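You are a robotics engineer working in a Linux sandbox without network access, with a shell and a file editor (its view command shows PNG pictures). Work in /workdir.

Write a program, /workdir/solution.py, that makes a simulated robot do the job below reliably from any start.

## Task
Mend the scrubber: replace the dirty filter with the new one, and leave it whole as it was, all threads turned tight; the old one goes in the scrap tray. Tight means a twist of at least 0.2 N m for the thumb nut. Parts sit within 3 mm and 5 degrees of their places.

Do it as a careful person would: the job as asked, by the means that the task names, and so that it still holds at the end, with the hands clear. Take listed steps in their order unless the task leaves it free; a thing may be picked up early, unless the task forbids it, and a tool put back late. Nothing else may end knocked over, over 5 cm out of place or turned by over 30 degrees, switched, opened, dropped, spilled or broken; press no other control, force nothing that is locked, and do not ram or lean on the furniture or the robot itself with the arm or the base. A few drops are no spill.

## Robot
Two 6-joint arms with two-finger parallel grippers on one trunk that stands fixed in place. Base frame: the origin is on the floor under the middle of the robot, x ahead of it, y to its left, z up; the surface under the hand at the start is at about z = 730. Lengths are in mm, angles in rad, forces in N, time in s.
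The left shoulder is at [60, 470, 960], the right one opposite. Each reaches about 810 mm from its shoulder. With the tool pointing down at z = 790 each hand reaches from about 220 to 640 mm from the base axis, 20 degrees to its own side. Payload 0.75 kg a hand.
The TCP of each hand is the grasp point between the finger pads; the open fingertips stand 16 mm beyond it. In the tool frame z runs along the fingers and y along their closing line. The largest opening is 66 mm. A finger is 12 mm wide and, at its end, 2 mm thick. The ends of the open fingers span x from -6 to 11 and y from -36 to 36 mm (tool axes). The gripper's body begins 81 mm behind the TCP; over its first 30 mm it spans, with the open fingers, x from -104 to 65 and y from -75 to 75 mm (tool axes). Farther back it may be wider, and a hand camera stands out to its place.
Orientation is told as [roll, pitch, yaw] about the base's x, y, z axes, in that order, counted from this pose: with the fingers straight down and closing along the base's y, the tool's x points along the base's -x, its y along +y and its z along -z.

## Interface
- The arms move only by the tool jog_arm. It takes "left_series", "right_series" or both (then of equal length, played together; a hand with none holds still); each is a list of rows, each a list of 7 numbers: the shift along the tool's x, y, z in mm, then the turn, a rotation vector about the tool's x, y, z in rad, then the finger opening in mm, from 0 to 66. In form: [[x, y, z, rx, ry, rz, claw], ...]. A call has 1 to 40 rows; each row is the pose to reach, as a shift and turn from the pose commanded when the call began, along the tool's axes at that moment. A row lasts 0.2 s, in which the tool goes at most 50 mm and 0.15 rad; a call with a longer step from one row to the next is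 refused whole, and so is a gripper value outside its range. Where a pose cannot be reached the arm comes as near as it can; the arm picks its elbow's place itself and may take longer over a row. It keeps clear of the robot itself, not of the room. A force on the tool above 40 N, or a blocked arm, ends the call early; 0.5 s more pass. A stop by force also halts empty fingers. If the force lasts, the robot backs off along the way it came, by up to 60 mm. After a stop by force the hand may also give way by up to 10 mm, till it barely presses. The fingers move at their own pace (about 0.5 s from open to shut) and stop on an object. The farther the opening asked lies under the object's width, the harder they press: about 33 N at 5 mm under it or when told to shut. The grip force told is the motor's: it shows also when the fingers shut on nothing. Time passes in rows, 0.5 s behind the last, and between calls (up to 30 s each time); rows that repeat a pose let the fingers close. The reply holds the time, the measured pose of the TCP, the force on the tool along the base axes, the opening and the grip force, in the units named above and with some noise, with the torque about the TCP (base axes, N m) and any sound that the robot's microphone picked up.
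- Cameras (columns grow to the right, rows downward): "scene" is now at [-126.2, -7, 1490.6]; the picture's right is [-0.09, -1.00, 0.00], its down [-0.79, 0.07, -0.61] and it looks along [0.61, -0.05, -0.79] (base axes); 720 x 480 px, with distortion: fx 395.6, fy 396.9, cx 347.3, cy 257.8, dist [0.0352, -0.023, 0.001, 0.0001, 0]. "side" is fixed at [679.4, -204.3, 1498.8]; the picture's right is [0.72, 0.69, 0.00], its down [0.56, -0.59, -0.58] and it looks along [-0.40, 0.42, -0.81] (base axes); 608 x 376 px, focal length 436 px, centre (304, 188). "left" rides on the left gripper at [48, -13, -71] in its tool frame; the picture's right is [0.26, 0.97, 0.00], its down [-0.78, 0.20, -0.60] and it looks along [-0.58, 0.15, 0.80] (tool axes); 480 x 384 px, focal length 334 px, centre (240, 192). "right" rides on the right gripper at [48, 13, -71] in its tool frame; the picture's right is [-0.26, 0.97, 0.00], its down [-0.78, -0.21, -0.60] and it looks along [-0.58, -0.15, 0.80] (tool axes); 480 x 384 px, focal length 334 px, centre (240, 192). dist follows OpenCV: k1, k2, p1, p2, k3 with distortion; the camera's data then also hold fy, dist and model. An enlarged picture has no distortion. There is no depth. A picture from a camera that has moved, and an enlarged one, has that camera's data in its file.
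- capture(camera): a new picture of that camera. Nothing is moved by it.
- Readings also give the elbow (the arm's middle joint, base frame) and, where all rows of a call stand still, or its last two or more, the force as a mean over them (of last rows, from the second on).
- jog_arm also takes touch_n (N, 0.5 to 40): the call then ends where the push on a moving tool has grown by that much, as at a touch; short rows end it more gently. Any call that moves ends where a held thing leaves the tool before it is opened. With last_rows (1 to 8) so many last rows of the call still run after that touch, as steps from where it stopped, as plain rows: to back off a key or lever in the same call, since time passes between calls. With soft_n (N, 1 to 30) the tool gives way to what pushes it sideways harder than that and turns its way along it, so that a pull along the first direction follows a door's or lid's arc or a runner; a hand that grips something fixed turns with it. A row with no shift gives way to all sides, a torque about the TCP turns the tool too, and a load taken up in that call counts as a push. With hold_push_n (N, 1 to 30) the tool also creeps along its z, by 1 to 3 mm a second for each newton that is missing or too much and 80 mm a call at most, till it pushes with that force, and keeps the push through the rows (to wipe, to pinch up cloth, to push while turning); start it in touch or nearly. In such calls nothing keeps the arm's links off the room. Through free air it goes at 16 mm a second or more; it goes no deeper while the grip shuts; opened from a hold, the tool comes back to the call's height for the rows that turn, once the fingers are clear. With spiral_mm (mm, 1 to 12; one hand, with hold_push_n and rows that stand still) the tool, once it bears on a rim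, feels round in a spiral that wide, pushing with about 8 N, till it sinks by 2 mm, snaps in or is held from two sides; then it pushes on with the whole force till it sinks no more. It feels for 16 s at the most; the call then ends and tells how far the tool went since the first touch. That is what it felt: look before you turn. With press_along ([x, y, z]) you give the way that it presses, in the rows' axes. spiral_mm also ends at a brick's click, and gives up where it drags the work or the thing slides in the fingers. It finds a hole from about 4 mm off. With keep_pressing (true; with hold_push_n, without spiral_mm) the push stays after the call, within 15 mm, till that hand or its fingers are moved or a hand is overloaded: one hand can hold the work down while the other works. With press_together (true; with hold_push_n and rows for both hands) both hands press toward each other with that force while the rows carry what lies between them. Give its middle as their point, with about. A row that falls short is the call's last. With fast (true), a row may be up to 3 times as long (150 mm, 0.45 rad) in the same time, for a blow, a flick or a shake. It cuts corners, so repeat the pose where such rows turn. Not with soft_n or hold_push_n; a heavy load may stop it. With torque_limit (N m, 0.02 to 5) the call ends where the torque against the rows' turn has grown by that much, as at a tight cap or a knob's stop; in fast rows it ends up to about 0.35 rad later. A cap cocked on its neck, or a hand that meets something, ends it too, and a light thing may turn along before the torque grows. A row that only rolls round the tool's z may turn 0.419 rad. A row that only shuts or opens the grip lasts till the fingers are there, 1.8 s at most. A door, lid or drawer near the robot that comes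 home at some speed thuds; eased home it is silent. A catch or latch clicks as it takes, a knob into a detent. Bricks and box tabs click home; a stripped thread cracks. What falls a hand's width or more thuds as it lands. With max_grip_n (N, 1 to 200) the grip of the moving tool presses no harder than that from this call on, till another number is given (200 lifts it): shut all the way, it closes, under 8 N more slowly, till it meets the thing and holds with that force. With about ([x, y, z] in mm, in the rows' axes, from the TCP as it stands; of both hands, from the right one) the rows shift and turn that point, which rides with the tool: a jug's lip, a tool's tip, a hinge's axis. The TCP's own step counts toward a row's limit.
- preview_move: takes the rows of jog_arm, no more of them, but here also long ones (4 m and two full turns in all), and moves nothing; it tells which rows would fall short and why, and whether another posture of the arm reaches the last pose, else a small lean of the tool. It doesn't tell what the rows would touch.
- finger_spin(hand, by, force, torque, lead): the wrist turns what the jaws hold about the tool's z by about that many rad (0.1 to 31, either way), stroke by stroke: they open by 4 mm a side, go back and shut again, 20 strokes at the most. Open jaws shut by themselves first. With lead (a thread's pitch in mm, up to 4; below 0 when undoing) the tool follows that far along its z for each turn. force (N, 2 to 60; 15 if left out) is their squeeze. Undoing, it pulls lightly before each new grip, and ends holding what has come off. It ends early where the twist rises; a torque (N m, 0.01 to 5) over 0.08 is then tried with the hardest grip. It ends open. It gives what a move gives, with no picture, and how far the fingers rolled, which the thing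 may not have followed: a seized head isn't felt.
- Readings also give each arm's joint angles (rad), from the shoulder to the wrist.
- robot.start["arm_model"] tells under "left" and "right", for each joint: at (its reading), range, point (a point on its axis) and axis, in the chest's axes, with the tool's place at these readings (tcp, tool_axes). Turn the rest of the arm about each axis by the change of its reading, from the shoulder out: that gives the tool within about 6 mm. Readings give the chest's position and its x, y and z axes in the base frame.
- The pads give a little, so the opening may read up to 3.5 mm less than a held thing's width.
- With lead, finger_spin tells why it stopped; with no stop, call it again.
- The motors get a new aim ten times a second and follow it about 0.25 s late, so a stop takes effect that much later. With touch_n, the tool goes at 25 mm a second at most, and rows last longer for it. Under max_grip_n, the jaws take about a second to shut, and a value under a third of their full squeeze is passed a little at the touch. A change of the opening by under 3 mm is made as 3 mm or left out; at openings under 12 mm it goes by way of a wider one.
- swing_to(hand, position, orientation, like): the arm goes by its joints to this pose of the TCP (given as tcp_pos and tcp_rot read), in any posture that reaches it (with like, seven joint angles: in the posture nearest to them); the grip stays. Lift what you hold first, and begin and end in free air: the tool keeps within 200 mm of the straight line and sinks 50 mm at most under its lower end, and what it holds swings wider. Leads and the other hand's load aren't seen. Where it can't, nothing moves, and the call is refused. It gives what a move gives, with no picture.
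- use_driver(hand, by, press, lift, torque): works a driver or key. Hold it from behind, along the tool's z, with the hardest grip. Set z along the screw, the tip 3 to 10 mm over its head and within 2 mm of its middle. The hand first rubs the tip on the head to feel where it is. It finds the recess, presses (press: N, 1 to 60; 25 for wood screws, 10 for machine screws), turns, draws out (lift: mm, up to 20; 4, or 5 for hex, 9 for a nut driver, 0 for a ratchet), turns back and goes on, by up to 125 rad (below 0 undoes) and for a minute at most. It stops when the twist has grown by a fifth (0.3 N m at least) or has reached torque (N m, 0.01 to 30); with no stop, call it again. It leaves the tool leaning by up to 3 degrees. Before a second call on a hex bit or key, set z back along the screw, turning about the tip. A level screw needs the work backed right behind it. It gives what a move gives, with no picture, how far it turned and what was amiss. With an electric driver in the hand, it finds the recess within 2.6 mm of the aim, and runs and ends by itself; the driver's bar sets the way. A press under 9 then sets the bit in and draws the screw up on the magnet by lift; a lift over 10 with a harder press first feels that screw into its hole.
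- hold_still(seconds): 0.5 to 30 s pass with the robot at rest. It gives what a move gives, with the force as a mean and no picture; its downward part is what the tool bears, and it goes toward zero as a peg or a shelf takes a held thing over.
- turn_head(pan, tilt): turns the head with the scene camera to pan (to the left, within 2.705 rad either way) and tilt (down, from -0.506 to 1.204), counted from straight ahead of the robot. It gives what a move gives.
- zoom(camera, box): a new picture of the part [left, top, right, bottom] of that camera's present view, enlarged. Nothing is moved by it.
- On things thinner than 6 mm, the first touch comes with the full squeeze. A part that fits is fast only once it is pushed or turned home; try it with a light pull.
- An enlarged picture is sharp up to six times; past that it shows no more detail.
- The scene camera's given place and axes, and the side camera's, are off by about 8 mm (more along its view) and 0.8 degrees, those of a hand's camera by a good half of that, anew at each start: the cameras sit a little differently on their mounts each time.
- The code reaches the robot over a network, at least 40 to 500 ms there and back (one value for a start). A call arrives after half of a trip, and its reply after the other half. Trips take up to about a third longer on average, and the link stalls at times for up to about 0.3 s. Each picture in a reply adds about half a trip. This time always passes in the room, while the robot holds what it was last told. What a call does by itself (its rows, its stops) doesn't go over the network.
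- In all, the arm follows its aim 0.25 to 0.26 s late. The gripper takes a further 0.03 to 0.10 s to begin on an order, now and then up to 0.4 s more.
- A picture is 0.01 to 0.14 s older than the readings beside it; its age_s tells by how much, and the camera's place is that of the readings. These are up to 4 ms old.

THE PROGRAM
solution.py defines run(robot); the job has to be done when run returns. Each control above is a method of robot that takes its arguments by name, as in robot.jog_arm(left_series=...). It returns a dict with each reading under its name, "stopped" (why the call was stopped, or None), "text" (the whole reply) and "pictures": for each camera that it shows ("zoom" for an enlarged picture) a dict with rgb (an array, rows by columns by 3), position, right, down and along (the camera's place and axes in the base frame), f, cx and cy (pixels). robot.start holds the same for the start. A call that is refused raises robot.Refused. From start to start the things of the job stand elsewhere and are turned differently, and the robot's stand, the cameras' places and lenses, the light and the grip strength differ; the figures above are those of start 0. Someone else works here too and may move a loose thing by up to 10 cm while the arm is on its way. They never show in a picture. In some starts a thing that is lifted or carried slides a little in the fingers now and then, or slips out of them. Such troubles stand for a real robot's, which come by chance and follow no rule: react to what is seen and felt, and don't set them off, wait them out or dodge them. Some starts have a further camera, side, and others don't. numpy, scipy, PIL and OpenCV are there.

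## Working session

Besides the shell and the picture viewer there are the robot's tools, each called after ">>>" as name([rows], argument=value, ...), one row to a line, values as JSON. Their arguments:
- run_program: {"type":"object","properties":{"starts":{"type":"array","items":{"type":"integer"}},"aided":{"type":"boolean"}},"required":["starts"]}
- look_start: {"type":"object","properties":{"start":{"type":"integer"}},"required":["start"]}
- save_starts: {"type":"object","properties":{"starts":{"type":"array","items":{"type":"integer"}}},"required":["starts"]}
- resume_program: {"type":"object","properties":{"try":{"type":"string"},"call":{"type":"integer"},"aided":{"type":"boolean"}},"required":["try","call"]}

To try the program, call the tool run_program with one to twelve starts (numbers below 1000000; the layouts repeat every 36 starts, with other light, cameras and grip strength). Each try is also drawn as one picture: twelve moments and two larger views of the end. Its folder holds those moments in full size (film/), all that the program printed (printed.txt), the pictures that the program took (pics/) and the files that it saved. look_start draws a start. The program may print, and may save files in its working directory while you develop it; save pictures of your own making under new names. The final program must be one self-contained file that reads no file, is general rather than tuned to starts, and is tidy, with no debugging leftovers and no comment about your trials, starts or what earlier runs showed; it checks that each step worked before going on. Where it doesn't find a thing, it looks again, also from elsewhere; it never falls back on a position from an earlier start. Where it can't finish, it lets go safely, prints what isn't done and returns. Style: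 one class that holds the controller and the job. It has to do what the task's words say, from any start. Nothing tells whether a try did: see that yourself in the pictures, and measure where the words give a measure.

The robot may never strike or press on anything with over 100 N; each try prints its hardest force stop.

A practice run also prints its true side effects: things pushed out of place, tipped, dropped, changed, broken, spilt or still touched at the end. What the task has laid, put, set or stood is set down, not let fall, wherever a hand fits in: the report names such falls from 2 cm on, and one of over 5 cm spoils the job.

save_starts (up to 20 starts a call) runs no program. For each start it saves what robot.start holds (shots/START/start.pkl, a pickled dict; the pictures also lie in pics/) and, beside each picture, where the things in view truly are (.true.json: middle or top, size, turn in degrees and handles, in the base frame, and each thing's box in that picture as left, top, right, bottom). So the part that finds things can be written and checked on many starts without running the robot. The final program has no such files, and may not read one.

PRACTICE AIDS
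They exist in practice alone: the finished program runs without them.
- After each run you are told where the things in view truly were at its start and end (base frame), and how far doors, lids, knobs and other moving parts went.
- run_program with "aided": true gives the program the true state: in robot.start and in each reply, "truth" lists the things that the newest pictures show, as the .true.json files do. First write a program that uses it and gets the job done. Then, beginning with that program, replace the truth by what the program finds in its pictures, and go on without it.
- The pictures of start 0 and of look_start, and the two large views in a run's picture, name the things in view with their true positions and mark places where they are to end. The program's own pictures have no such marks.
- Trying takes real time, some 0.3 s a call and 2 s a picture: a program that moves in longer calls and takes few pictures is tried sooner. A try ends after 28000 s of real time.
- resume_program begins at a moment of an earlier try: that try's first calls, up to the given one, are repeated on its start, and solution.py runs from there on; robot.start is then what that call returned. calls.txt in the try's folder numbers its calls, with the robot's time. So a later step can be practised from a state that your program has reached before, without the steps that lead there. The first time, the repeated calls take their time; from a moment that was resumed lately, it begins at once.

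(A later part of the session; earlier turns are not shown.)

```bash
cd /workdir/dev; cat job.py
```

```text
    # Room for the hands

    def room(self, points, skip):
        """How far these points keep from the robot, the leaflet, what is beside the board and all things but one."""
        local = apply(inv(self.scrubber.pose), points)
        x, y, z = local.T
        gaps = [np.maximum(points[:, 0] - TRUNK, points[:, 2] - 866), 0.8 * (148 + 0.72 * z - y),
                np.maximum(285 - abs(x), z - 77), np.maximum(beyond(local, *BRACKETS), z - 8)]
        for thing in self.things:
            if thing is not skip and thing.pose is not None and not thing.lost:
                local = apply(inv(thing.pose), points)
                for *rim, _, top in self.shape_of(thing)['solids']:
                    aside = abs(beyond(local, *rim) + 1.5) - 1.5 if thing is self.tray else beyond(local, *rim)
                    gaps.append(np.maximum(aside, 2.5 * (local[:, 2] - top)))
        return np.min(gaps)

    def opening(self, thing):
        return min(thing.width + 15, WIDE)

    def hold_for(self, thing, lean=0.0, along=0.0, quarters=0):
        """The tool's pose, in the thing's frame, that grips it as it lies; an overturned layer is taken by one end."""
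        leaning = hanging(0) @ frame(turn([0, lean - quarters * np.pi / 2, 0]))
        if quarters:
            return shift(0 if thing.round else -34, 0, 7.5) @ leaning @ shift(-3, 0, 7.5 - 2.5 * quarters - TIP)
        return shift(along, 0, thing.height - thing.depth) @ leaning @ shift(0 if thing.round else -3, 0, -TIP)

    def plan_grasp(self, thing):
        """Chooses the arm, the lean and the hold for a loose thing, and turns its noted pose to face that hand.

        The scrubber's own layers keep their way round where they can. What the right hand has passed on goes to the left.
        """
        quarters = quarters_of(thing.pose)
        turns = [level(yaw) for yaw in np.arange(0, 1 if quarters == 1 else 6.2, np.pi / 4 if thing.round else np.pi)]
        hand, plans = hand_points(self.opening(thing)), []
        ways = [(lean, arm) for lean in (SLANT,) * bool(quarters) + (0, 0.15, -0.15, 0.3, -0.3, 0.45, 0.6) for arm in self.arms]
        if thing.passed_on:
            ways.sort(key=lambda way: way[1] is self.right)
        for lean, arm in ways:
            poses = [thing.pose @ turned for turned in turns]
            if thing not in (self.fan, self.cartridge):
                poses.sort(key=lambda pose: abs(self.posture(arm, pose @ self.hold_for(thing, lean, 0, quarters))[5]))
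            for pose in poses:
                for along in (CENTRED,) if thing.round or quarters else (0, -14, 14):
                    hold = self.hold_for(thing, lean, along, quarters)
                    cost = self.shortfall(arm, pose @ hold) + 3 * max(4 - self.room(apply(pose @ hold, hand), thing), 0)
                    if cost == 0:
                        thing.pose = pose
                        return arm, lean, hold
                    plans.append((cost + 10 * abs(lean), pose, (arm, lean, hold)))
        _, thing.pose, plan = min(plans, key=lambda entry: entry[0])
        return plan

    def reach_of(self, pose):
        return np.linalg.norm(pose[:2, 3] - self.left.points[0, :2])

    def free_place(self, arm, blocked):
        """A free place on the board for the hand's load, near to its wish and within the left hand's reach.

        An overturned load is set down as far toward upright as the hand can lean, with room for the next grip.
        """
        thing, points, hold = arm.load, grid(180, 195, 7.5).reshape(-1, 3), inv(arm.held)
        lean = wrapped(np.arctan2(-hold[0, 2], -hold[2, 2]) + 1) - 1
        quarters = int(np.clip(np.ceil((-1.0 - lean) / (np.pi / 2)), 0, 2))
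        holds = [hold] + [self.hold_for(thing, SLANT, 0, quarters)] * bool(quarters)
        hands = np.vstack([apply(pose, hand_points(self.opening(thing))) for pose in holds])
        least, best = 900, None
        for away, *point in sorted((np.linalg.norm(point[:2] - thing.wish), *point) for point in points if point[1] < 60):
            for cost, yaw in enumerate((0.5, 1, 0, -0.5) + (0.25, 0.75, -0.25, -0.75) * bool(lean < -0.5)):
                place = self.scrubber.pose @ level(yaw * np.pi, point) @ lying(thing, quarters)
                body, cost = apply(place, skin(thing)), cost + away + 4 * max(self.reach_of(place) - 580, 0)
                if (cost > least or self.reach_of(place) > 650 or body[:, 0].min() < TRUNK + 29
                        or apply(inv(self.scrubber.pose), body)[:, 1].min() < -215 or self.in_tray(place, -20)
                        or any(np.linalg.norm((place - other)[:2, 3]) < 60 for other in blocked)):
                    continue
                cost += 60 * max(16 - self.room(body, thing), 0)
                if cost < least:
                    cost += 60 * max(10 - self.room(apply(place, hands), thing), 0)
                if cost < least:
                    cost += 15 * sum(self.shortfall(arm, place @ pose) for pose in holds)
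                if cost < least:
                    least, best = cost, place
            if away > least:
                break
        if best is None:
            raise RuntimeError(f'there is no room for the {thing.name}')
        return best

    def in_tray(self, pose, margin):
        return self.tray.pose is not None and beyond((inv(self.tray.pose) @ pose)[:3, 3], *self.tray.face) < -margin

    # Taking and leaving

    def expect(self, done, otherwise):
        if not done:
            raise InterruptedError(otherwise)

    def open_for(self, arm, thing):
        arm.gap = arm.opening = self.opening(thing)

    def close_on(self, arm, thing, pose):
        """Grips the thing that stands at this pose and takes it as the hand's load."""
        self.expect(abs(self.grip(arm, 0) + 1 - thing.width) < 4, f'the fingers did not close on the {thing.name}')
        arm.load, arm.held, thing.pose = thing, inv(self.tool(arm)) @ pose, None

    def load_pose(self, arm):
        return self.tool(arm) @ arm.held

    def pick(self, thing):
        """Takes a loose thing with the hand that suits it best."""
        arm, lean, hold = self.plan_grasp(thing)
        self.rest(self.right if arm is self.left else self.left)
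        self.open_for(arm, thing)
        self.travel(arm, shift(*apply(level(yaw_of(thing.pose)), (60 * lean - 30, 0, 65))) @ thing.pose @ hold)
        self.expect(self.look(arm, thing, FAR), f'the {thing.name} is no longer where it was')
        self.settle(arm, shift(z=26) @ thing.pose @ hold, 2, 4, 0.03)
        self.expect(self.look(arm, thing, NEAR), f'the {thing.name} is no longer where it was')
        self.settle(arm, shift(z=22) @ thing.pose @ hold, 2, 6, 0.03)
        self.move(arm, shift(z=1) @ thing.pose @ hold, pace=4, touch_n=25)
        self.expect(self.settle(arm, thing.pose @ hold, 1 if thing.round else 1.6, 2.2, 0.03, 0.03),
                    f'the fingers did not come round the {thing.name}')
        self.close_on(arm, thing, thing.pose)
        self.move(arm, shift(z=15) @ self.tool(arm), pace=5)
        self.check_hold(arm)
        return arm

    def set_down(self, arm, place):
        """Lowers the load onto a place and lets go; tells whether the way down was free."""
        goal = place @ inv(arm.held)
        self.travel(arm, shift(z=34) @ goal)
        self.check_hold(arm)
        goal = place @ inv(arm.held)
        self.settle(arm, shift(z=30) @ goal, 3, 6, 0.04)
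        for depth in (6, 12):
            self.lower(arm, shift(z=-depth) @ goal)
            if (self.load_pose(arm) - place)[2, 3] < depth / 2:
                self.let_go(arm)
                return True
        self.move(arm, shift(z=50) @ goal, pace=8)
        return False

    def let_go(self, arm):
        self.bear(arm, 0.5)
        self.open_for(arm, self.release(arm))
        self.grip(arm, arm.gap)
        self.move(arm, shift(z=34) @ self.tool(arm), pace=7)

    def set_aside(self, arm):
        """Sets the load down on a free place of the board; an overturned one is taken anew until it is upright."""
        thing, blocked = arm.load, []
        thing.passed_on = arm is self.right
        for _ in range(4):
            self.glance(self.tray, *[self.new] * (self.new is not thing and self.new not in self.layers))
            place = self.free_place(arm, blocked)
            if self.set_down(arm, place):
                self.expect(self.look(arm, thing, NEAR), f'the {thing.name} is not where it was set down')
                return self.set_aside(self.pick(thing)) if quarters_of(thing.pose) else None
            blocked.append(place)
        raise RuntimeError(f'the {thing.name} could not be set down')

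    def scrap(self, arm):
        """Lays the load in the middle of the scrap tray."""
        thing = arm.load
        self.glance(self.tray)
        if self.tray.lost or self.tray.pose is None:
            self.search(self.tray)
        places = [self.tray.pose @ level(yaw, (0, 0, 4)) for yaw in (0, np.pi)]
        place = min(places, key=lambda place: self.shortfall(arm, place @ inv(arm.held)) + abs(self.posture(arm, place @ inv(arm.held))[5]))
        if not self.set_down(arm, place):
            self.tray.lost = True
            raise InterruptedError('something is in the way in the scrap tray')
        self.expect(self.look(arm, thing, NEAR), f'the {thing.name} is not where it was set down')
        if not self.look(arm, self.tray, FAR):
            self.search(self.tray)
        self.expect(self.in_tray(thing.pose, 25) and tilt_of(thing.pose) < 0.1, f'the {thing.name} does not lie in the scrap tray')

    # The layers

    def reseat(self, pose):
        """Lifts the scrubber, which has ridden up on its brackets, and sets it back: a corner, a long edge, then the rest."""
        arm, hold = self.left, hanging(0, (-22, 0, 22 + TIP))
        self.open_for(arm, self.fan)
        self.travel(arm, pose @ shift(z=100) @ hold)
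        self.settle(arm, pose @ shift(z=70) @ hold, 1.5, 4)
        self.move(arm, pose @ shift(z=2) @ hold, pace=5, touch_n=25)
        self.settle(arm, pose @ hold, 1.5, 3)
        if abs(self.grip(arm, 0) + 1 - self.fan.width) < 4:
            hold[:3, 3] = (inv(pose) @ self.tool(arm))[:3, 3] * (1, 0, 1)

            def tipped(gap, z, angles=(0.095, -0.07, 0.025)):
                corner = shift(*FLANGE)
                return self.scrubber.pose @ inv(corner) @ frame(turn(angles), (gap, gap, z)) @ corner @ hold

            self.lift(arm, self.tool(arm)[2, 3] + 14)
            self.settle(arm, tipped(4, 12), 1.2, 3)
            self.dab(arm, tipped(4, 0), 4, 0.008)
            self.move(arm, tipped(-7, -4), tipped(-7, -4, (0.095, 0, 0.025)), tipped(-7, -4, (0.095, 0, -0.02)),
                      tipped(-6, -4, (0, 0, -0.01)), tipped(0, -3, (0, 0, 0)), pace=1.5, pressing=True)
        self.bear(arm, 0.3)
        self.grip(arm, arm.opening)
        self.move(arm, shift(z=100) @ self.tool(arm), pace=6)

    def take_off(self, part):
        """Draws the top layer off the studs."""
        arm, hold = self.left, self.hold_for(part)
        self.rest(self.right)
        self.open_for(arm, part)
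        tips = STUD_TOP - self.stack_top(self.layers)
        self.travel(arm, self.on_stack(z=tips + 36 - part.height) @ hold)
        self.sight(arm)
        self.settle(arm, self.on_stack(z=20 - part.height) @ hold, 1.5, 4, 0.02)
        if not self.sight(arm):
            self.expect(not self.sight_again(), 'the scrubber has shifted')
            raise RuntimeError('the scrubber does not look as it should')
        self.settle(arm, self.on_stack(z=-part.height) @ hold, 1.0, 2)
        self.close_on(arm, part, self.on_stack(z=-part.height))
        self.layers.pop()
        self.check_hold(arm)
        self.draw_off(arm)
        self.check_hold(arm)
        return arm

    def height_on_studs(self, arm):
        return (inv(self.on_stack()) @ self.load_pose(arm))[2, 3]

    def draw_off(self, arm):
        """Lifts the layer in the hand along the studs until it is over their tips."""
        for _ in range(10):
            height = self.height_on_studs(arm)
            if height > STUD_TOP - self.stack_top(self.layers) + 6:
                return
            self.move(arm, self.on_stack(z=height + 14) @ inv(arm.held), pace=3)
        raise InterruptedError(f'the {arm.load.name} does not come off the studs')

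    def sits_well(self, arm):
        """Whether the left hand holds its load straight and deep enough to fit it."""
        thing = arm.load
        off = self.hold_for(thing) @ arm.held
        return arm is self.left and tilt_of(off) < 0.1 and thing.depth + off[2, 3] > 2.5 and (not thing.round or abs(off[0, 3]) < 4)

    def put_on(self, arm):
        """Finds the studs with the layer in the hand, slides it down them and leaves it on the stack."""
        part, tips = arm.load, STUD_TOP - self.stack_top(self.layers)

        def goal(z, aside=0j):
            return self.on_stack(z=z) @ shift(aside.real, aside.imag) @ inv(arm.held)

        self.travel(arm, goal(tips + 22))
        for aside in self.stud_shift + DABS:
            self.expect(self.check_hold(arm) and self.sits_well(arm), f'the {part.name} has slid in the fingers')
            self.dab(arm, goal(tips, aside), 12, 0.006)
            if self.height_on_studs(arm) < tips - 4:
                break
            self.lift(arm, goal(tips + 8)[2, 3])
        else:
            self.set_aside(arm)
            self.sight_again()
            raise InterruptedError(f'the {part.name} did not find the studs')
        entered = inv(self.on_stack()) @ self.load_pose(arm)
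        aside = entered[0, 3] + 1j * entered[1, 3]
        for _ in range(6):
            if self.height_on_studs(arm) > 1.5:
                self.lower(arm, goal(max(self.height_on_studs(arm) - 22, -8), aside))
        self.check_hold(arm)
        if self.height_on_studs(arm) > 3:
            self.draw_off(arm)
            raise InterruptedError(f'the {part.name} sticks on the studs')
        self.stud_shift = (self.stud_shift + aside) / 3
        self.let_go(arm)
        self.layers.append(part)
        if not (self.sight(arm) or self.sight_again()):
            self.layers.pop().lost = True
            raise InterruptedError(f'the {part.name} does not sit on the stack')
        part.pose = None

    # The nuts

    def over_nut(self, x, rise, reading, along=0.0):
        """The left tool's pose that grips a nut on a stud while the last joint has this reading."""
        pose = self.on_stack(x, rise) @ self.hold_for(self.nuts[0])
        return pose @ level(self.posture(self.left, pose)[5] - reading) @ shift(x=-along)

    def reach_nut(self, nut, reading):
        """Brings the open left hand over a nut that is on its stud."""
        arm = self.left
        self.rest(self.right)
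        self.open_for(arm, nut)
        self.travel(arm, self.over_nut(nut.stud, nut.rise + 32, reading))
        self.sight(arm)
        self.settle(arm, self.over_nut(nut.stud, nut.rise + 14, reading), 2, 4)
        if not self.sight(arm):
            self.expect(not self.sight_again(), 'the scrubber has shifted')
            raise RuntimeError('the scrubber does not look as it should')
        if self.nut_rise(nut) is None:
            nut.pose, nut.stud, nut.lost = self.on_stack(nut.stud), None, True
            raise InterruptedError(f'the {nut.name} is not on its stud')

    def grip_nut(self, nut, along):
        """Comes down round the nut, grips it above the fan and well within the pads, and bears on it to keep the scrubber down."""
        arm = self.left
        for _ in range(6):
            self.bear(arm, 0.6)
            self.expect(self.settle(arm, self.over_nut(nut.stud, max(nut.rise - 1, 0.3), arm.q[5], along), 1.1, 2.5, 0.1),
                        f'the hand did not come round the {nut.name}')
            self.bear(arm, 0.5)
            closed = abs(self.grip(arm, 0) + 0.5 - nut.width) < 3
            x, _, height = (inv(self.tool(arm)) @ self.on_stack(nut.stud))[:3, 3] - (along, 0, TIP)
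            if closed and (nut.rise == THREAD or abs(x) < 1.8 and 2 < height < nut.rise + 9.5):
                return self.bear(arm, PRESS)
            self.expect(closed or height > nut.rise + 9.5, f'the fingers did not close on the {nut.name}')
            self.grip(arm, self.opening(nut))
        raise InterruptedError(f'the {nut.name} does not come to the middle of the pads')

    def twirl(self, nut, to, **options):
        """Turns the gripped nut until the last joint has this reading, and keeps count of its turns."""
        arm, start = self.left, self.left.q[5]
        try:
            self.roll(arm, to, **options)
        finally:
            nut.rise = np.clip(nut.rise + (arm.q[5] - start) * PITCH / (2 * np.pi), 0, THREAD)

    def stroke(self, nut, rise, **options):
        """Turns a loose nut toward this height, as far as the wrist goes."""
        self.grip_nut(nut, CENTRED)
        self.twirl(nut, np.clip(self.left.q[5] + (rise - nut.rise) * 2 * np.pi / PITCH, -STROKE, STROKE), **options)

    def turn_back(self, nut, reading):
        """Opens, turns back well clear of the fan, and tells how high the nut is seen to stand."""
        arm = self.left
        if (arm.aim - arm.q)[1] > 0.9 * PLAY[1]:
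            self.bear(arm, 0.5)
        self.grip(arm, self.opening(nut))
        self.lift(arm, self.over_nut(nut.stud, nut.rise + 7, reading)[2, 3])
        self.roll(arm, reading)
        rise = self.nut_rise(nut)
        self.expect(rise is not None, f'the {nut.name} is not seen on its stud')
        nut.rise = np.clip(np.clip(nut.rise, rise - 2.6, rise + 2.6), 0, THREAD)
        return rise

    def loosen(self, nut):
        self.grip_nut(nut, DEEP)
        self.twirl(nut, 0.9 - STROKE)
        if self.read(self.left, 'moment')[2] < -0.16:
            nut.rise = 0.0

    def unscrew(self, nut):
        """Turns a nut off its stud and keeps it in the hand; the fingers stay shut after a stroke that may have freed it."""
        self.reach_nut(nut, -STROKE)
        for _ in range(20):
            if nut.rise < 0.1:
                self.loosen(nut)
            elif nut.rise < THREAD - 0.5:
                self.stroke(nut, THREAD - 0.35)
            else:
                self.stroke(nut, THREAD + 1)
                if self.lift_off(nut):
                    return self.left
            self.turn_back(nut, -STROKE)
        raise InterruptedError(f'the {nut.name} does not come off')

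    def lift_off(self, nut):
        """Lifts the gripped nut from its stud, and puts it back if the scrubber comes along; tells whether it came alone."""
        arm, x = self.left, nut.stud
        self.expect(abs(self.grip(arm, 0) + 1 - nut.width) < 4, f'the fingers lost the {nut.name}')
        tool = self.tool(arm)
        arm.load, arm.held, nut.stud = nut, inv(tool) @ level(yaw_of(tool), self.on_stack(x, THREAD)[:3, 3]), None
        self.lift(arm, tool[2, 3] + 9)
        picture = self.snap(arm)
        self.check_hold(arm, picture)
        share, pose = self.stance(arm, picture)
        risen, along = (self.tool(arm) - tool)[2, 3], apply(inv(self.scrubber.pose) @ pose, (x, 0, STUD_TOP))[2] - STUD_TOP
        if risen > 5 and (share < 0.35 or along < risen / 2):
            return True
        self.lift(arm, tool[2, 3] - 1, -1)
        arm.load, nut.stud, nut.rise = None, x, THREAD - 0.4
        return False

    def start_nut(self, arm, x):
        """Sets the nut in the hand on a stud; a first touch beside the hole tells how deep the nut sits in the fingers."""
        nut, tip = arm.load, STUD_TOP - self.stack_top(self.layers)

        def goal(z, aside=0j):
            tool = self.over_nut(x, z, STROKE)
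            return shift(*(self.on_stack(x, z) - tool @ arm.held)[:3, 3]) @ tool @ shift(aside.real, aside.imag)

        def measure(depth_doubt):
            picture = self.snap(arm)
            self.expect(self.check_hold(arm, picture, depth_doubt) and self.sits_well(arm), f'the {nut.name} has slid in the fingers')
            self.sight(arm, picture)

        self.travel(arm, goal(35))
        measure(2)
        self.settle(arm, goal(tip + 12), 2, 4)
        measure(2)
        self.dab(arm, goal(tip, 4j), 10, 0.1)
        measure(2)
        self.expect(abs(self.height_on_studs(arm) - tip) < 4, f'the {nut.name} did not meet its stud')
        eye = self.tool(arm) @ self.mount(arm)
        arm.held = inv(self.tool(arm)) @ at_height(nut, self.load_pose(arm), eye, self.on_stack(z=tip)[2, 3])
        for aside in np.r_[0, 0, 0.7 * DABS[:7]]:
            self.lift(arm, self.tool(arm)[2, 3] + 8)
            self.dab(arm, goal(tip, aside), 10, 0.1)
            measure(0.03)
            *off, rise = (inv(self.on_stack(x)) @ self.load_pose(arm))[:3, 3]
            if tip - 4.5 < rise < tip - 1.5 and np.hypot(*off) < 2.5:
                arm.load, nut.stud, nut.rise = None, x, THREAD
                self.bear(arm, 1.5)
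                self.twirl(nut, STROKE - 1.5)
                self.turn_back(nut, STROKE)
                return
        raise InterruptedError(f'the {nut.name} did not find its stud')

    def wrench(self, nut):
        """Turns a nut on with the full grip until the fingers slip a little; tells the twist that was reached."""
        arm, twists = self.left, [0, 0]
        self.grip_nut(nut, DEEP)
        gap, height, end = self.read(arm, 'finger_gap'), self.tool(arm)[2, 3], arm.q[5] - 1.8
        while arm.q[5] > end and self.read(arm, 'finger_gap') > gap - 0.7 and self.tool(arm)[2, 3] < height + 3:
            self.play_rows(arm, [level(0.06 if max(twists) > FIRM else 0.2)] * 3)
            arm.aim[5] = arm.q[5]
            twists.append(self.read(arm, 'moment')[2])
            if max(twists[:-1]) <= FIRM < twists[-1]:
                end = arm.q[5] - 0.33
        return np.convolve(twists, np.ones(3) / 3).max()

    def screw_down(self, nut):
        """Runs a started nut down to the fan and turns it tight twice over."""
        arm, twists = self.left, [0]
        for _ in range(22):
            if nut.rise > 0.15:
                self.stroke(nut, 0.08, **{'torque_limit': 0.12} if nut.rise < 2 else {})
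                if self.reply['stopped']:
                    nut.rise = 0.0
                self.turn_back(nut, STROKE)
                continue
            twist, nut.rise = self.wrench(nut), 0.0
            rise = self.turn_back(nut, STROKE)
            if twist < FIRM:
                continue
            if rise > 2.5:
                self.set_aside(self.unscrew(nut))
                raise InterruptedError(f'the {nut.name} bound on its thread')
            twists, nut.rise = sorted(twists + [twist]), 0.0
            if twists[-2] > TIGHT or len(twists) > 4 and twists[-1] > TIGHT:
                self.move(arm, shift(z=30) @ self.tool(arm), pace=7)
                return
        raise RuntimeError(f'the {nut.name} could not be turned tight')

    # The job

    def take(self, thing):
        """The arm that holds the thing, after taking it from wherever it is."""
        for arm in self.arms:
            if arm.load is thing:
                return arm
        if thing.lost or thing.pose is None and not thing.stud and thing not in self.layers:
            self.search(thing)
        if thing.stud:
            return self.unscrew(thing)
        return self.take_off(thing) if thing in self.layers else self.pick(thing)

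    def take_to_fit(self, thing):
        """Gets the thing straight into the left hand, by way of the board where that needs a new grip."""
        for _ in range(4):
            arm = self.take(thing)
            if self.sits_well(arm):
                return arm
            self.set_aside(arm)
        raise InterruptedError(f'the {thing.name} does not sit well in the hand')

    def fasten(self, nut, x):
        if nut.stud:
            self.reach_nut(nut, STROKE)
        else:
            self.start_nut(self.take_to_fit(nut), x)
        self.screw_down(nut)

    def prepare(self):
        for arm in self.arms:
            self.rest(arm)
        self.find_scrubber()
        self.tune_cameras()

    def finish(self):
        for thing in (self.old, self.tray):
            self.view(self.left, self.old.pose, 130)
            if not self.look(self.left, thing, FAR):
                self.search(thing)
        if not self.in_tray(self.old.pose, 25):
            self.scrap(self.take(self.old))
        if not self.sight_again():
            raise RuntimeError('the scrubber does not look whole')
        for arm in self.arms:
            self.rest(arm)

    def steps(self):
        left, right = self.nuts
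        return [('find the scrubber', self.prepare),
                ('take off the left nut', lambda: self.set_aside(self.take(left))),
                ('take off the right nut', lambda: self.set_aside(self.take(right))),
                ('take off the fan', lambda: self.set_aside(self.take(self.fan))),
                ('take off the cartridge', lambda: self.set_aside(self.take(self.cartridge))),
                ('lay the dirty filter in the scrap tray', lambda: self.scrap(self.take(self.old))),
                ('fit the new filter', lambda: self.put_on(self.take_to_fit(self.new))),
                ('fit the cartridge', lambda: self.put_on(self.take_to_fit(self.cartridge))),
                ('fit the fan', lambda: self.put_on(self.take_to_fit(self.fan))),
                ('tighten the left nut', lambda: self.fasten(left, -STUD)),
                ('tighten the right nut', lambda: self.fasten(right, STUD)),
                ('check the work', self.finish)]

    def back_off(self):
        """Lifts the hands off the work; those without a load first let go of what they grip."""
        for arm in self.arms:
            if self.tool(arm)[2, 3] < self.state[26] + 135:
                if not arm.load and self.read(arm, 'finger_gap') > 20:
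                    self.grip(arm, arm.opening)
                self.move(arm, shift(z=40) @ self.tool(arm), pace=4)

    def attempt(self, step):
        for tries in range(8):
            try:
                if tries:
                    self.back_off()
                    if self.scrubber.pose is not None and not self.left.load and any(nut.stud for nut in self.nuts):
                        self.expect(self.sight_again(), 'the scrubber is not seen on its seat')
                return step()
            except InterruptedError as trouble:
                print(f'Trying again: {trouble}.')
        raise RuntimeError('it went wrong too often')

    def give_up(self):
        """Sets down what the hands hold and takes them out of the way."""
        for action in (self.back_off, lambda: [self.set_aside(arm) for arm in self.arms if arm.load],
                       lambda: [self.rest(arm) for arm in self.arms]):
            try:
                action()
            except (InterruptedError, RuntimeError, self.robot.Refused) as trouble:
                print(f'While letting go: {trouble}.')

    def run(self):
        steps = self.steps()
        for index, (_, step) in enumerate(steps):
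            try:
                self.attempt(step)
            except (RuntimeError, self.robot.Refused) as trouble:
                self.give_up()
                print(f'Stopped because {trouble}. Not done: {"; ".join(name for name, _ in steps[index:])}.')
                return
        print('The scrubber has its new filter, both nuts are tight and the dirty filter lies in the scrap tray.')
```

```bash
cd /workdir/dev; cat see.py cat.py
```

```text
from types import SimpleNamespace

import cv2
import numpy as np
from scipy.optimize import lsq_linear
from scipy.spatial.transform import Rotation


def turn(vector):
    return Rotation.from_rotvec(vector).as_matrix()


def turn_of(matrix):
    return Rotation.from_matrix(matrix).as_rotvec()


def frame(rotation=np.eye(3), position=(0, 0, 0)):
    pose = np.eye(4)
    pose[:3, :3], pose[:3, 3] = rotation, position
    return pose


def apply(pose, points):
    return np.asarray(points) @ pose[:3, :3].T + pose[:3, 3]


inv = np.linalg.inv


def level(yaw, position=(0, 0, 0)):
    return frame(turn([0, 0, yaw]), position)


def shift(x=0.0, y=0.0, z=0.0):
    return frame(position=(x, y, z))


def hanging(yaw, position=(0, 0, 0)):
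    """A pose of the tool with the fingers straight down."""
    return frame(turn([0, 0, yaw]) @ np.diag([-1.0, 1.0, -1.0]), position)


def yaw_of(pose):
    return np.arctan2(-pose[0, 1], pose[1, 1])


def tilt_of(pose):
    return np.arccos(np.clip(pose[2, 2], -1, 1))


def wrapped(angle, period=2 * np.pi):
    return (angle + period / 2) % period - period / 2


def misfit(goal, pose):
    """The shift and the turn that lead from the pose to the goal."""
    return np.r_[goal[:3, 3] - pose[:3, 3], turn_of(goal[:3, :3] @ pose[:3, :3].T)]


def nudged(pose, step):
    return frame(turn(step[3:]) @ pose[:3, :3], pose[:3, 3] + step[:3])


def camera_of(picture):
    axes = np.array([picture['right'], picture['down'], picture['along']]).T
    return frame(Rotation.from_matrix(axes).as_matrix(), picture['position'])


def pixels(picture, points):
    """Pixel indices of points given in the camera's frame."""
    flat = points[..., :2] / np.maximum(points[..., 2:], 1.0)
    return flat * picture['f'] + (picture['cx'] - 0.5, picture['cy'] - 0.5)


def ring(x, a, b, r, z, step=2.0):
    """Points and tangents round a level, rounded rectangle of half sides a, b (a circle if a = b = r)."""
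    rows = []
    for k in range(4):
        u, v = (b, a) if k % 2 else (a, b)
        n, m = int(2 * (v - r) / step), max(int(1.6 * r / step), 4 if r == a else 2)
        side = [(u, (v - r) * ((2 * i + 1) / n - 1), 0, 1) for i in range(n)]
        bend = [(u - r + r * np.cos(t), v - r + r * np.sin(t), -np.sin(t), np.cos(t))
                for t in (np.arange(m) + 0.5) * np.pi / 2 / m]
        rows += [((px + 1j * py) * 1j ** k + x, (tx + 1j * ty) * 1j ** k) for px, py, tx, ty in side + bend]
    p, t = np.array(rows).T
    return np.c_[p.real, p.imag, np.full(len(p), z), t.real, t.imag, np.zeros(len(p))]


def hidden(solids, edges, eye):
    """Which points of the edges lie behind one of the solids as seen from the eye; level edges also where they nearly do."""
    ray, steps = eye - edges[:, :3], np.r_[0.6, 1.2, 2:30:1.5, 30:120:3]
    ray /= np.linalg.norm(ray, axis=1)[:, None]
    q = edges[:, None, :3] + steps[:, None] * ray[:, None]
    out, margin = np.zeros(len(edges), bool), np.minimum(0.08 * steps, 1.2) * (1 - edges[:, 5:]) - 0.1
    for x, a, b, r, z0, z1 in solids:
        out |= ((beyond(q, x, a, b, r) < margin) & (q[..., 2] > z0 - 0.01) & (q[..., 2] < z1 - 0.01)).any(1)
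    return out


def outline(shape, eye):
    """The edges of a shape that show from the eye: rows of a point and its tangent."""
    levels = {s[:4] + (z,) for s in shape['solids'] for z in s[4:]} | set(shape['marks'])
    parts = [ring(*level) for level in sorted(levels)]
    for x, a, b, r, z0, z1 in shape['solids']:
        rim = ring(x, a, b, r, z0, 0.25)
        facing = (eye[0] - rim[:, 0]) * rim[:, 4] - (eye[1] - rim[:, 1]) * rim[:, 3] > 0
        for p in rim[facing != np.roll(facing, 1)]:
            parts += [[[p[0], p[1], z, 0, 0, 1]] for z in np.arange(z0 + 1, z1 - 0.5, 2)]
    edges = np.vstack(parts)
    return edges[~hidden(shape['solids'], edges, eye)]


def in_view(picture, uv, margin=3):
    """Which pixels lie in the picture and are not masked."""
    h, w = picture['rgb'].shape[:2]
    inside = (uv[..., 0] > margin) & (uv[..., 0] < w - 1 - margin) & (uv[..., 1] > margin) & (uv[..., 1] < h - 1 - margin)
    if 'mask' in picture:
        inside &= ~picture['mask'][np.clip(uv[..., 1], 0, h - 1).astype(int), np.clip(uv[..., 0], 0, w - 1).astype(int)]
    return inside


def edge_gaps(picture, pose, edges, reach):
    """How far the picture's edges lie from the drawn ones, and how that changes with the pose."""
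    if 'soft' not in picture:
        picture['soft'] = cv2.GaussianBlur(picture['rgb'].astype(np.float32), (0, 0), 0.7)
    points = apply(pose, edges[:, :3])
    uv = pixels(picture, points)
    along = pixels(picture, points + 0.1 * edges[:, 3:] @ pose[:3, :3].T) - uv
    along /= np.linalg.norm(along, axis=1)[:, None] + 1e-9
    normal = along[:, ::-1] * (1, -1)
    steps = np.arange(-reach - 1.5, reach + 1.6, 0.5)
    line = uv[:, None] + steps[:, None] * normal[:, None]
    profile = sum(cv2.remap(picture['soft'], (line + k * along[:, None]).astype(np.float32), None, cv2.INTER_LINEAR,
                            borderMode=cv2.BORDER_REPLICATE) for k in (-1.2, 0, 1.2)) / 3
    slope, steps = np.linalg.norm(profile[:, 2:] - profile[:, :-2], axis=2), steps[1:-1]
    a, b, c = slope[:, :-2], slope[:, 1:-1], slope[:, 2:]
    merit = np.sqrt(b) * np.exp(-0.5 * (steps[1:-1] / (0.8 * reach)) ** 2) * ((b >= a) & (b >= c))
    i, k = np.arange(len(uv)), merit.argmax(1)
    a, b, c = a[i, k], b[i, k], c[i, k]
    gap = steps[k + 1] + 0.25 * (a - c) / np.minimum(a - 2 * b + c, -1e-6)
    seen = in_view(picture, uv)
    weight = seen * (merit[i, k] > 0) * np.clip((b - 2.5) / 6, 0, 1)
    grad = np.c_[normal, -(normal * points[:, :2]).sum(1) / points[:, 2]] * picture['f'] / points[:, 2:]
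    return np.where(weight > 0, gap, 0), weight, np.c_[grad, np.cross(points - pose[:3, 3], grad)], seen


def refine(picture, pose, edges, guess, spread, reaches=(6, 4, 3, 2, 2, 1.5)):
    """Fits a pose (camera's frame) to the picture's edges; spread holds the doubts of the guess in its own axes."""
    axes = np.kron(np.eye(2), guess[:3, :3])
    stiff = axes / np.square(spread) @ axes.T
    for reach in reaches:
        gap, weight, slope, seen = edge_gaps(picture, pose, edges, reach)
        step, noise = np.zeros(6), max(0.45, reach / 3.5)
        for _ in range(6):
            w = weight / (1 + ((gap - slope @ step) / (1.5 * noise)) ** 2) ** 2 / (2 * noise) ** 2
            firmness = slope.T @ (slope * w[:, None])
            step = np.linalg.solve(firmness + stiff, slope.T @ (w * gap) - stiff @ misfit(pose, guess))
        pose = nudged(pose, step)
    good = weight * np.exp(-((gap - slope @ step) / 0.8) ** 2)
    return SimpleNamespace(pose=pose, share=good.sum() / max(seen.sum(), 0.3 * len(seen)), good=good, edges=edges,
                           firmness=firmness)


def edge_field(picture, blur):
    """Local edge direction as a doubled angle, nearly independent of contrast."""
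    if picture.get('field') is None:
        image = cv2.GaussianBlur(np.sqrt(picture['rgb'].astype(np.float32) + 10), (0, 0), 1.0)
        g = cv2.Sobel(image, -1, 1, 0) + 1j * cv2.Sobel(image, -1, 0, 1)
        field = (g * g).sum(2) / ((abs(g) ** 2).sum(2) + 6.0)
        if 'mask' in picture:
            field[picture['mask']] = 0
        picture['field'] = np.dstack([field.real, field.imag]).astype(np.float32)
    return cv2.GaussianBlur(picture['field'], (0, 0), blur)


def rate(picture, field, rotations, positions, edges):
    """How well the edges agree with the picture for each of many poses (camera's frame)."""
    scores, (f, cx, cy) = [], (float(picture[key]) for key in ('f', 'cx', 'cy'))
    points, tangents = edges[:, :3].T.astype(np.float32), edges[:, 3:].T.astype(np.float32)
    for i in range(0, len(positions), 4000):
        turned = rotations[i:i + 4000].astype(np.float32)
        p, t = turned @ points + positions[i:i + 4000, :, None].astype(np.float32), turned @ tangents
        x, y = p[:, 0] / p[:, 2], p[:, 1] / p[:, 2]
        dx, dy = t[:, 0] - x * t[:, 2], t[:, 1] - y * t[:, 2]
        seen = cv2.remap(field, x * f + (cx - 0.5), y * f + (cy - 0.5), cv2.INTER_LINEAR)
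        scores.append(((seen[..., 0] * (dy * dy - dx * dx) - seen[..., 1] * 2 * dx * dy) / (dx * dx + dy * dy + 1e-6)).mean(1))
    return np.concatenate(scores)


def anneal(picture, pose, edges, spread, seed, count=1200):
    """Random search round a pose; spread holds the doubts along the thing's axes and about them, through its middle."""
    rng, spread = np.random.default_rng(seed), np.array(spread, float)
    scale = picture['f'] / np.linalg.norm(pose[:3, 3])
    edges, middle = edges[::max(1, len(edges) // 130)], edges[:, :3].mean(0)
    offsets = rng.normal(size=(3 * count, 6)) * spread
    jitter = max(spread[:3].max() * scale / 2.5, 2.5)
    share = 0.4
    while True:
        rotations = pose[:3, :3] @ turn(offsets[:, 3:])
        positions = apply(pose, offsets[:, :3] + middle) - rotations @ middle
        score = rate(picture, edge_field(picture, jitter), rotations, positions, edges)
        score -= 0.006 * score.max() * np.square(offsets / spread).sum(1)
        best = np.argsort(-score)[:count // 15]
        if jitter < 1.5:
            return [frame(rotations[i], positions[i]) for i in best[:12:4]]
        kept = offsets[rng.choice(best, count)]
        offsets = kept + 0.35 * (offsets[rng.choice(best, count)] - offsets[rng.choice(best, count)]) + rng.normal(size=(count, 6)) * spread * share * 0.3
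        jitter, share = jitter * 0.8, share * 0.8


def locate(picture, guess, shape, spread, enough=0.0):
    """The pose of a shape in the camera's frame, searched for round a guess, and anew while too few edges agree."""
    def fit_from(pose, *reaches):
        return refine(picture, pose, outline(shape, inv(pose)[:3, 3]), guess, spread, *reaches)

    best = fit_from(guess)
    for seed in range(6):
        pose, doubts = (best.pose, np.minimum(spread, 5)) if seed % 2 else (guess, spread)
        starts = anneal(picture, pose, outline(shape, inv(pose)[:3, 3]), doubts, seed)
        best = max(best, *map(fit_from, starts), key=lambda fit: fit.share)
        if best.share > enough:
            break
    return fit_from(best.pose, (3, 2, 1.5))


def beyond(points, x, a, b, r):
    """How far points lie outside a rounded rectangle, seen from above (below zero inside)."""
    u, v = abs(points[..., 0] - x) - a + r, abs(points[..., 1]) - b + r
    return np.hypot(np.maximum(u, 0), np.maximum(v, 0)) + np.minimum(np.maximum(u, v), 0) - r


def grid(a, b, step):
    """Level points round the origin, out to the half sides a and b."""
    x, y = np.meshgrid(np.arange(-(a // step), a // step + 1) * step, np.arange(-(b // step), b // step + 1) * step)
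    return np.dstack([x, y, 0 * x])


def likeness(tones, tone, slack):
    return np.exp(-0.5 * np.square((tones - tone) / slack).sum(-1))


def tones_on(picture, plane, half_sides):
    """Points on a plane (camera's frame), their tones counted from that of the wood, and which of them are in view."""
    points = grid(*half_sides, 2.0)
    uv = pixels(picture, apply(plane, points)).astype(np.float32)
    soft = cv2.GaussianBlur(picture['rgb'], (0, 0), 0.6 * picture['f'] / np.linalg.norm(plane[:3, 3]))
    logs, seen = np.log(cv2.remap(soft, uv, None, cv2.INTER_LINEAR) + 12.0), in_view(picture, uv)
    tones, wood = np.dstack([logs.mean(2), logs[..., 0] - logs[..., 1], logs[..., 1] - logs[..., 2]]), np.array(WOOD)
    for _ in range(3):
        weight = likeness(tones, wood, (0.4, 0.1, 0.1)) * seen + 1e-12
        wood = (tones * weight[..., None]).sum((0, 1)) / weight.sum()
    return points, tones - wood, seen


def has_colour(picture, pose, thing):
    """Whether the top of a thing at this pose (camera's frame) shows about its own tint, or glares as brass does."""
    top = pose @ shift(z=thing.height)
    points, tones, seen = tones_on(picture, top, (130, 130))
    face = seen & (beyond(points, *thing.face) < -1.5) & (beyond(points, *thing.window) > 2)
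    u, v = pixels(picture, apply(top, points[face])).astype(int).T
    return face.any() and (abs(np.median(tones[face, 2]) - thing.tone[2]) < 0.55 or thing.round and np.median(picture['rgb'][v, u, 1]) > 238)


def coloured_spots(picture, plane, half_sides, thing, count=4):
    """Poses on a plane (camera's frame) where the picture has the colour and the pattern of the thing's top, with scores."""
    points, tones, seen = tones_on(picture, plane @ shift(z=thing.height), half_sides)
    like = likeness(tones, thing.tone, (0.4, 0.17, 0.22)) * seen
    bare = np.maximum(like, likeness(tones, 0, (0.3, 0.1, 0.1)))

    def mean_over(patch, image=like):
        return cv2.filter2D(image.astype(np.float32), -1, patch / max(patch.sum(), 1), borderType=cv2.BORDER_CONSTANT)

    yaws, scores = np.arange(1 if thing.round else 18) * np.pi / 18, []
    for yaw in yaws:
        near = apply(level(-yaw), grid(thing.face[1] * 1.4 + 10, thing.face[1] * 1.4 + 10, 2.0))
        face, window = beyond(near, *thing.face), beyond(near, *thing.window)
        ends = [(face < -1) & (window > 1) & (side * near[..., 0] >= 0) for side in (-1, 1)]
        ends = [mean_over(end) / np.maximum(mean_over(end, seen), 0.6) for end in ends]
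        scores.append(np.minimum(*ends) * (1 - mean_over(window < -2, bare)) * (1 - 0.7 * mean_over((face > 2) & (face < 10))))
    best, turns, spots = np.max(scores, 0), np.argmax(scores, 0), []
    for _ in range(count):
        at = np.unravel_index(best.argmax(), best.shape)
        spots.append((best[at], plane @ level(yaws[turns[at]], points[at])))
        best[np.linalg.norm(points - points[at], axis=2) < thing.width] = 0
    return spots


TABLE, TRUNK = 730, 183
STUD, STUD_TOP = 36, 92
PITCH, THREAD = 1.0, 6.0
FLANGE, BRACKETS = (56, 38), (0, 68, 50, 1)
WOOD = (4.6, 0.25, 0.26)
NEAR, FAR, ASKEW = (3, 3, 3, 0.02, 0.02, 0.04), (10, 10, 5, 0.03, 0.03, 0.1), (12, 12, 8, 0.25, 0.25, 0.15)
DABS = np.r_[0, 1.3 * np.exp(2j * np.pi * np.array([0, 3, 1, 4, 2, 5]) / 6), 2.6 * np.exp(2j * np.pi * np.arange(0, 30, 3) / 10)]
STROKE, PRESS = 2.75, 1.6
SLANT = 0.68  # the lean of a hand that begins a quarter turn of its load
CENTRED, DEEP = 1.5, 2.8  # where a nut is gripped along the tool's x: near the wrist's axis, or well within the pads
FIRM, TIGHT = 0.15, 0.2 + 0.045  # N m, with the friction of the last joint


def disc(r, x=0):
    return x, r, r, r


def catalogue():
    """The things of the job, each with its origin in the middle of its underside.

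    An outline (x, a, b, r) is a rounded rectangle. A shape has solids (an outline between two heights) and marks (an
    outline at one height). A tone is a brightness and two tints, as logarithms and counted from the board's wood.
    A wish is the place, counted from the scrubber, where a thing is best set aside. A telltale is a ring that only one
    face has: the fan's grille, a nut's boss.
    """
    def thing(name, face, window, height, tone, solids, marks, share=0.5, depth=0, wish=None, telltale=None):
        return SimpleNamespace(name=name, face=face, window=window, height=height, tone=tone, share=share, depth=depth,
                               shape=dict(solids=solids, marks=marks), width=2 * face[2], round=face[1] == face[2],
                               wish=wish, telltale=telltale, pose=None, lost=False, passed_on=False, stud=None, rise=0.0)

    def slab(name, window, height, depth, tone, wish, telltale=None):
        marks = [(*mark, z) for mark in (window, disc(3.5, -STUD), disc(3.5, STUD)) for z in (0, height)]
        return thing(name, block, window, height, tone, [(*block, 0, height)], marks, 0.5, depth, wish, telltale)

    def nut(name, wish):
        return thing(name, disc(12.5), disc(2), 13, (-0.25, 0.03, 0.76), [(*disc(12.5), 4, 13), (*disc(6.6), 0.4, 4)],
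                     [(*disc(3.3), z) for z in (0.4, 13)], 0.3, 7.5, wish, (*disc(6.6), 0.4))

    block, pane, rim, orange = (0, 46, 27, 4), (0, 27, 23, 0.5), (0, 67, 51, 8), (0.04, 0.25, 0.76)
    slots = [(x, 2, 21, 0.5, 28) for x in range(-24, 25, 8)]
    return (thing('scrubber', block, disc(23), 84, orange, [(0, *FLANGE, 4, 0, 4), (*block, 4, 28)], slots, 0.45),
            thing('scrap tray', rim, disc(1), 24, (-0.28, 1.0, -0.17), [(*rim, 0, 24)], [], 0.4),
            slab('dirty filter', pane, 18, 12, (0, -0.04, 0.08), (45, -135)),
            slab('new filter', pane, 18, 12, (0.8, -0.24, -0.24), (45, -135)),
            slab('cartridge', pane, 22, 14, (0, -0.24, -0.23), (-98, -112)),
            slab('fan', disc(23), 16, 10.5, orange, (-180, -112), (*disc(16.7), 16.5)),
            nut('left nut', (-30, -135)), nut('right nut', (-30, -90)))


def quarters_of(pose):
    """0 for a thing that is about upright, 1 on edge, 2 on its back."""
    return round(tilt_of(pose) / (np.pi / 2))


def lying(thing, quarters):
    """The pose of a thing that rests on the origin after so many quarter turns about its y axis."""
    middle = thing.face[1] if quarters == 1 else thing.height / 2
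    return frame(turn([0, quarters * np.pi / 2, 0]), (0, 0, middle)) @ shift(z=-thing.height / 2)


def telltale_merit(picture, pose, thing):
    """What a thing's telltale says for this pose (camera's frame): above zero if it shows as it should, below if not."""
    if not thing.telltale or (thing.telltale[4] - thing.height / 2) * inv(pose)[2, 3] < 0:
        return 0.0
    return rate(picture, edge_field(picture, 1.2), pose[None, :3, :3], pose[None, :3, 3], ring(*thing.telltale, 1.0))[0] / 2 - 0.15


def at_height(thing, pose, eye, z):
    """The pose moved along the eye's line of sight to this height: a small thing's size tells its distance badly."""
    ray = apply(pose, (0, 0, thing.height)) - eye[:3, 3]
    return shift(*ray * (z - pose[2, 3]) / ray[2]) @ pose


def skin(thing):
    """Points round the bottom and the top of a thing."""
    return np.vstack([ring(*thing.face, z, 8.0)[:, :3] for z in (0, thing.height)])
```

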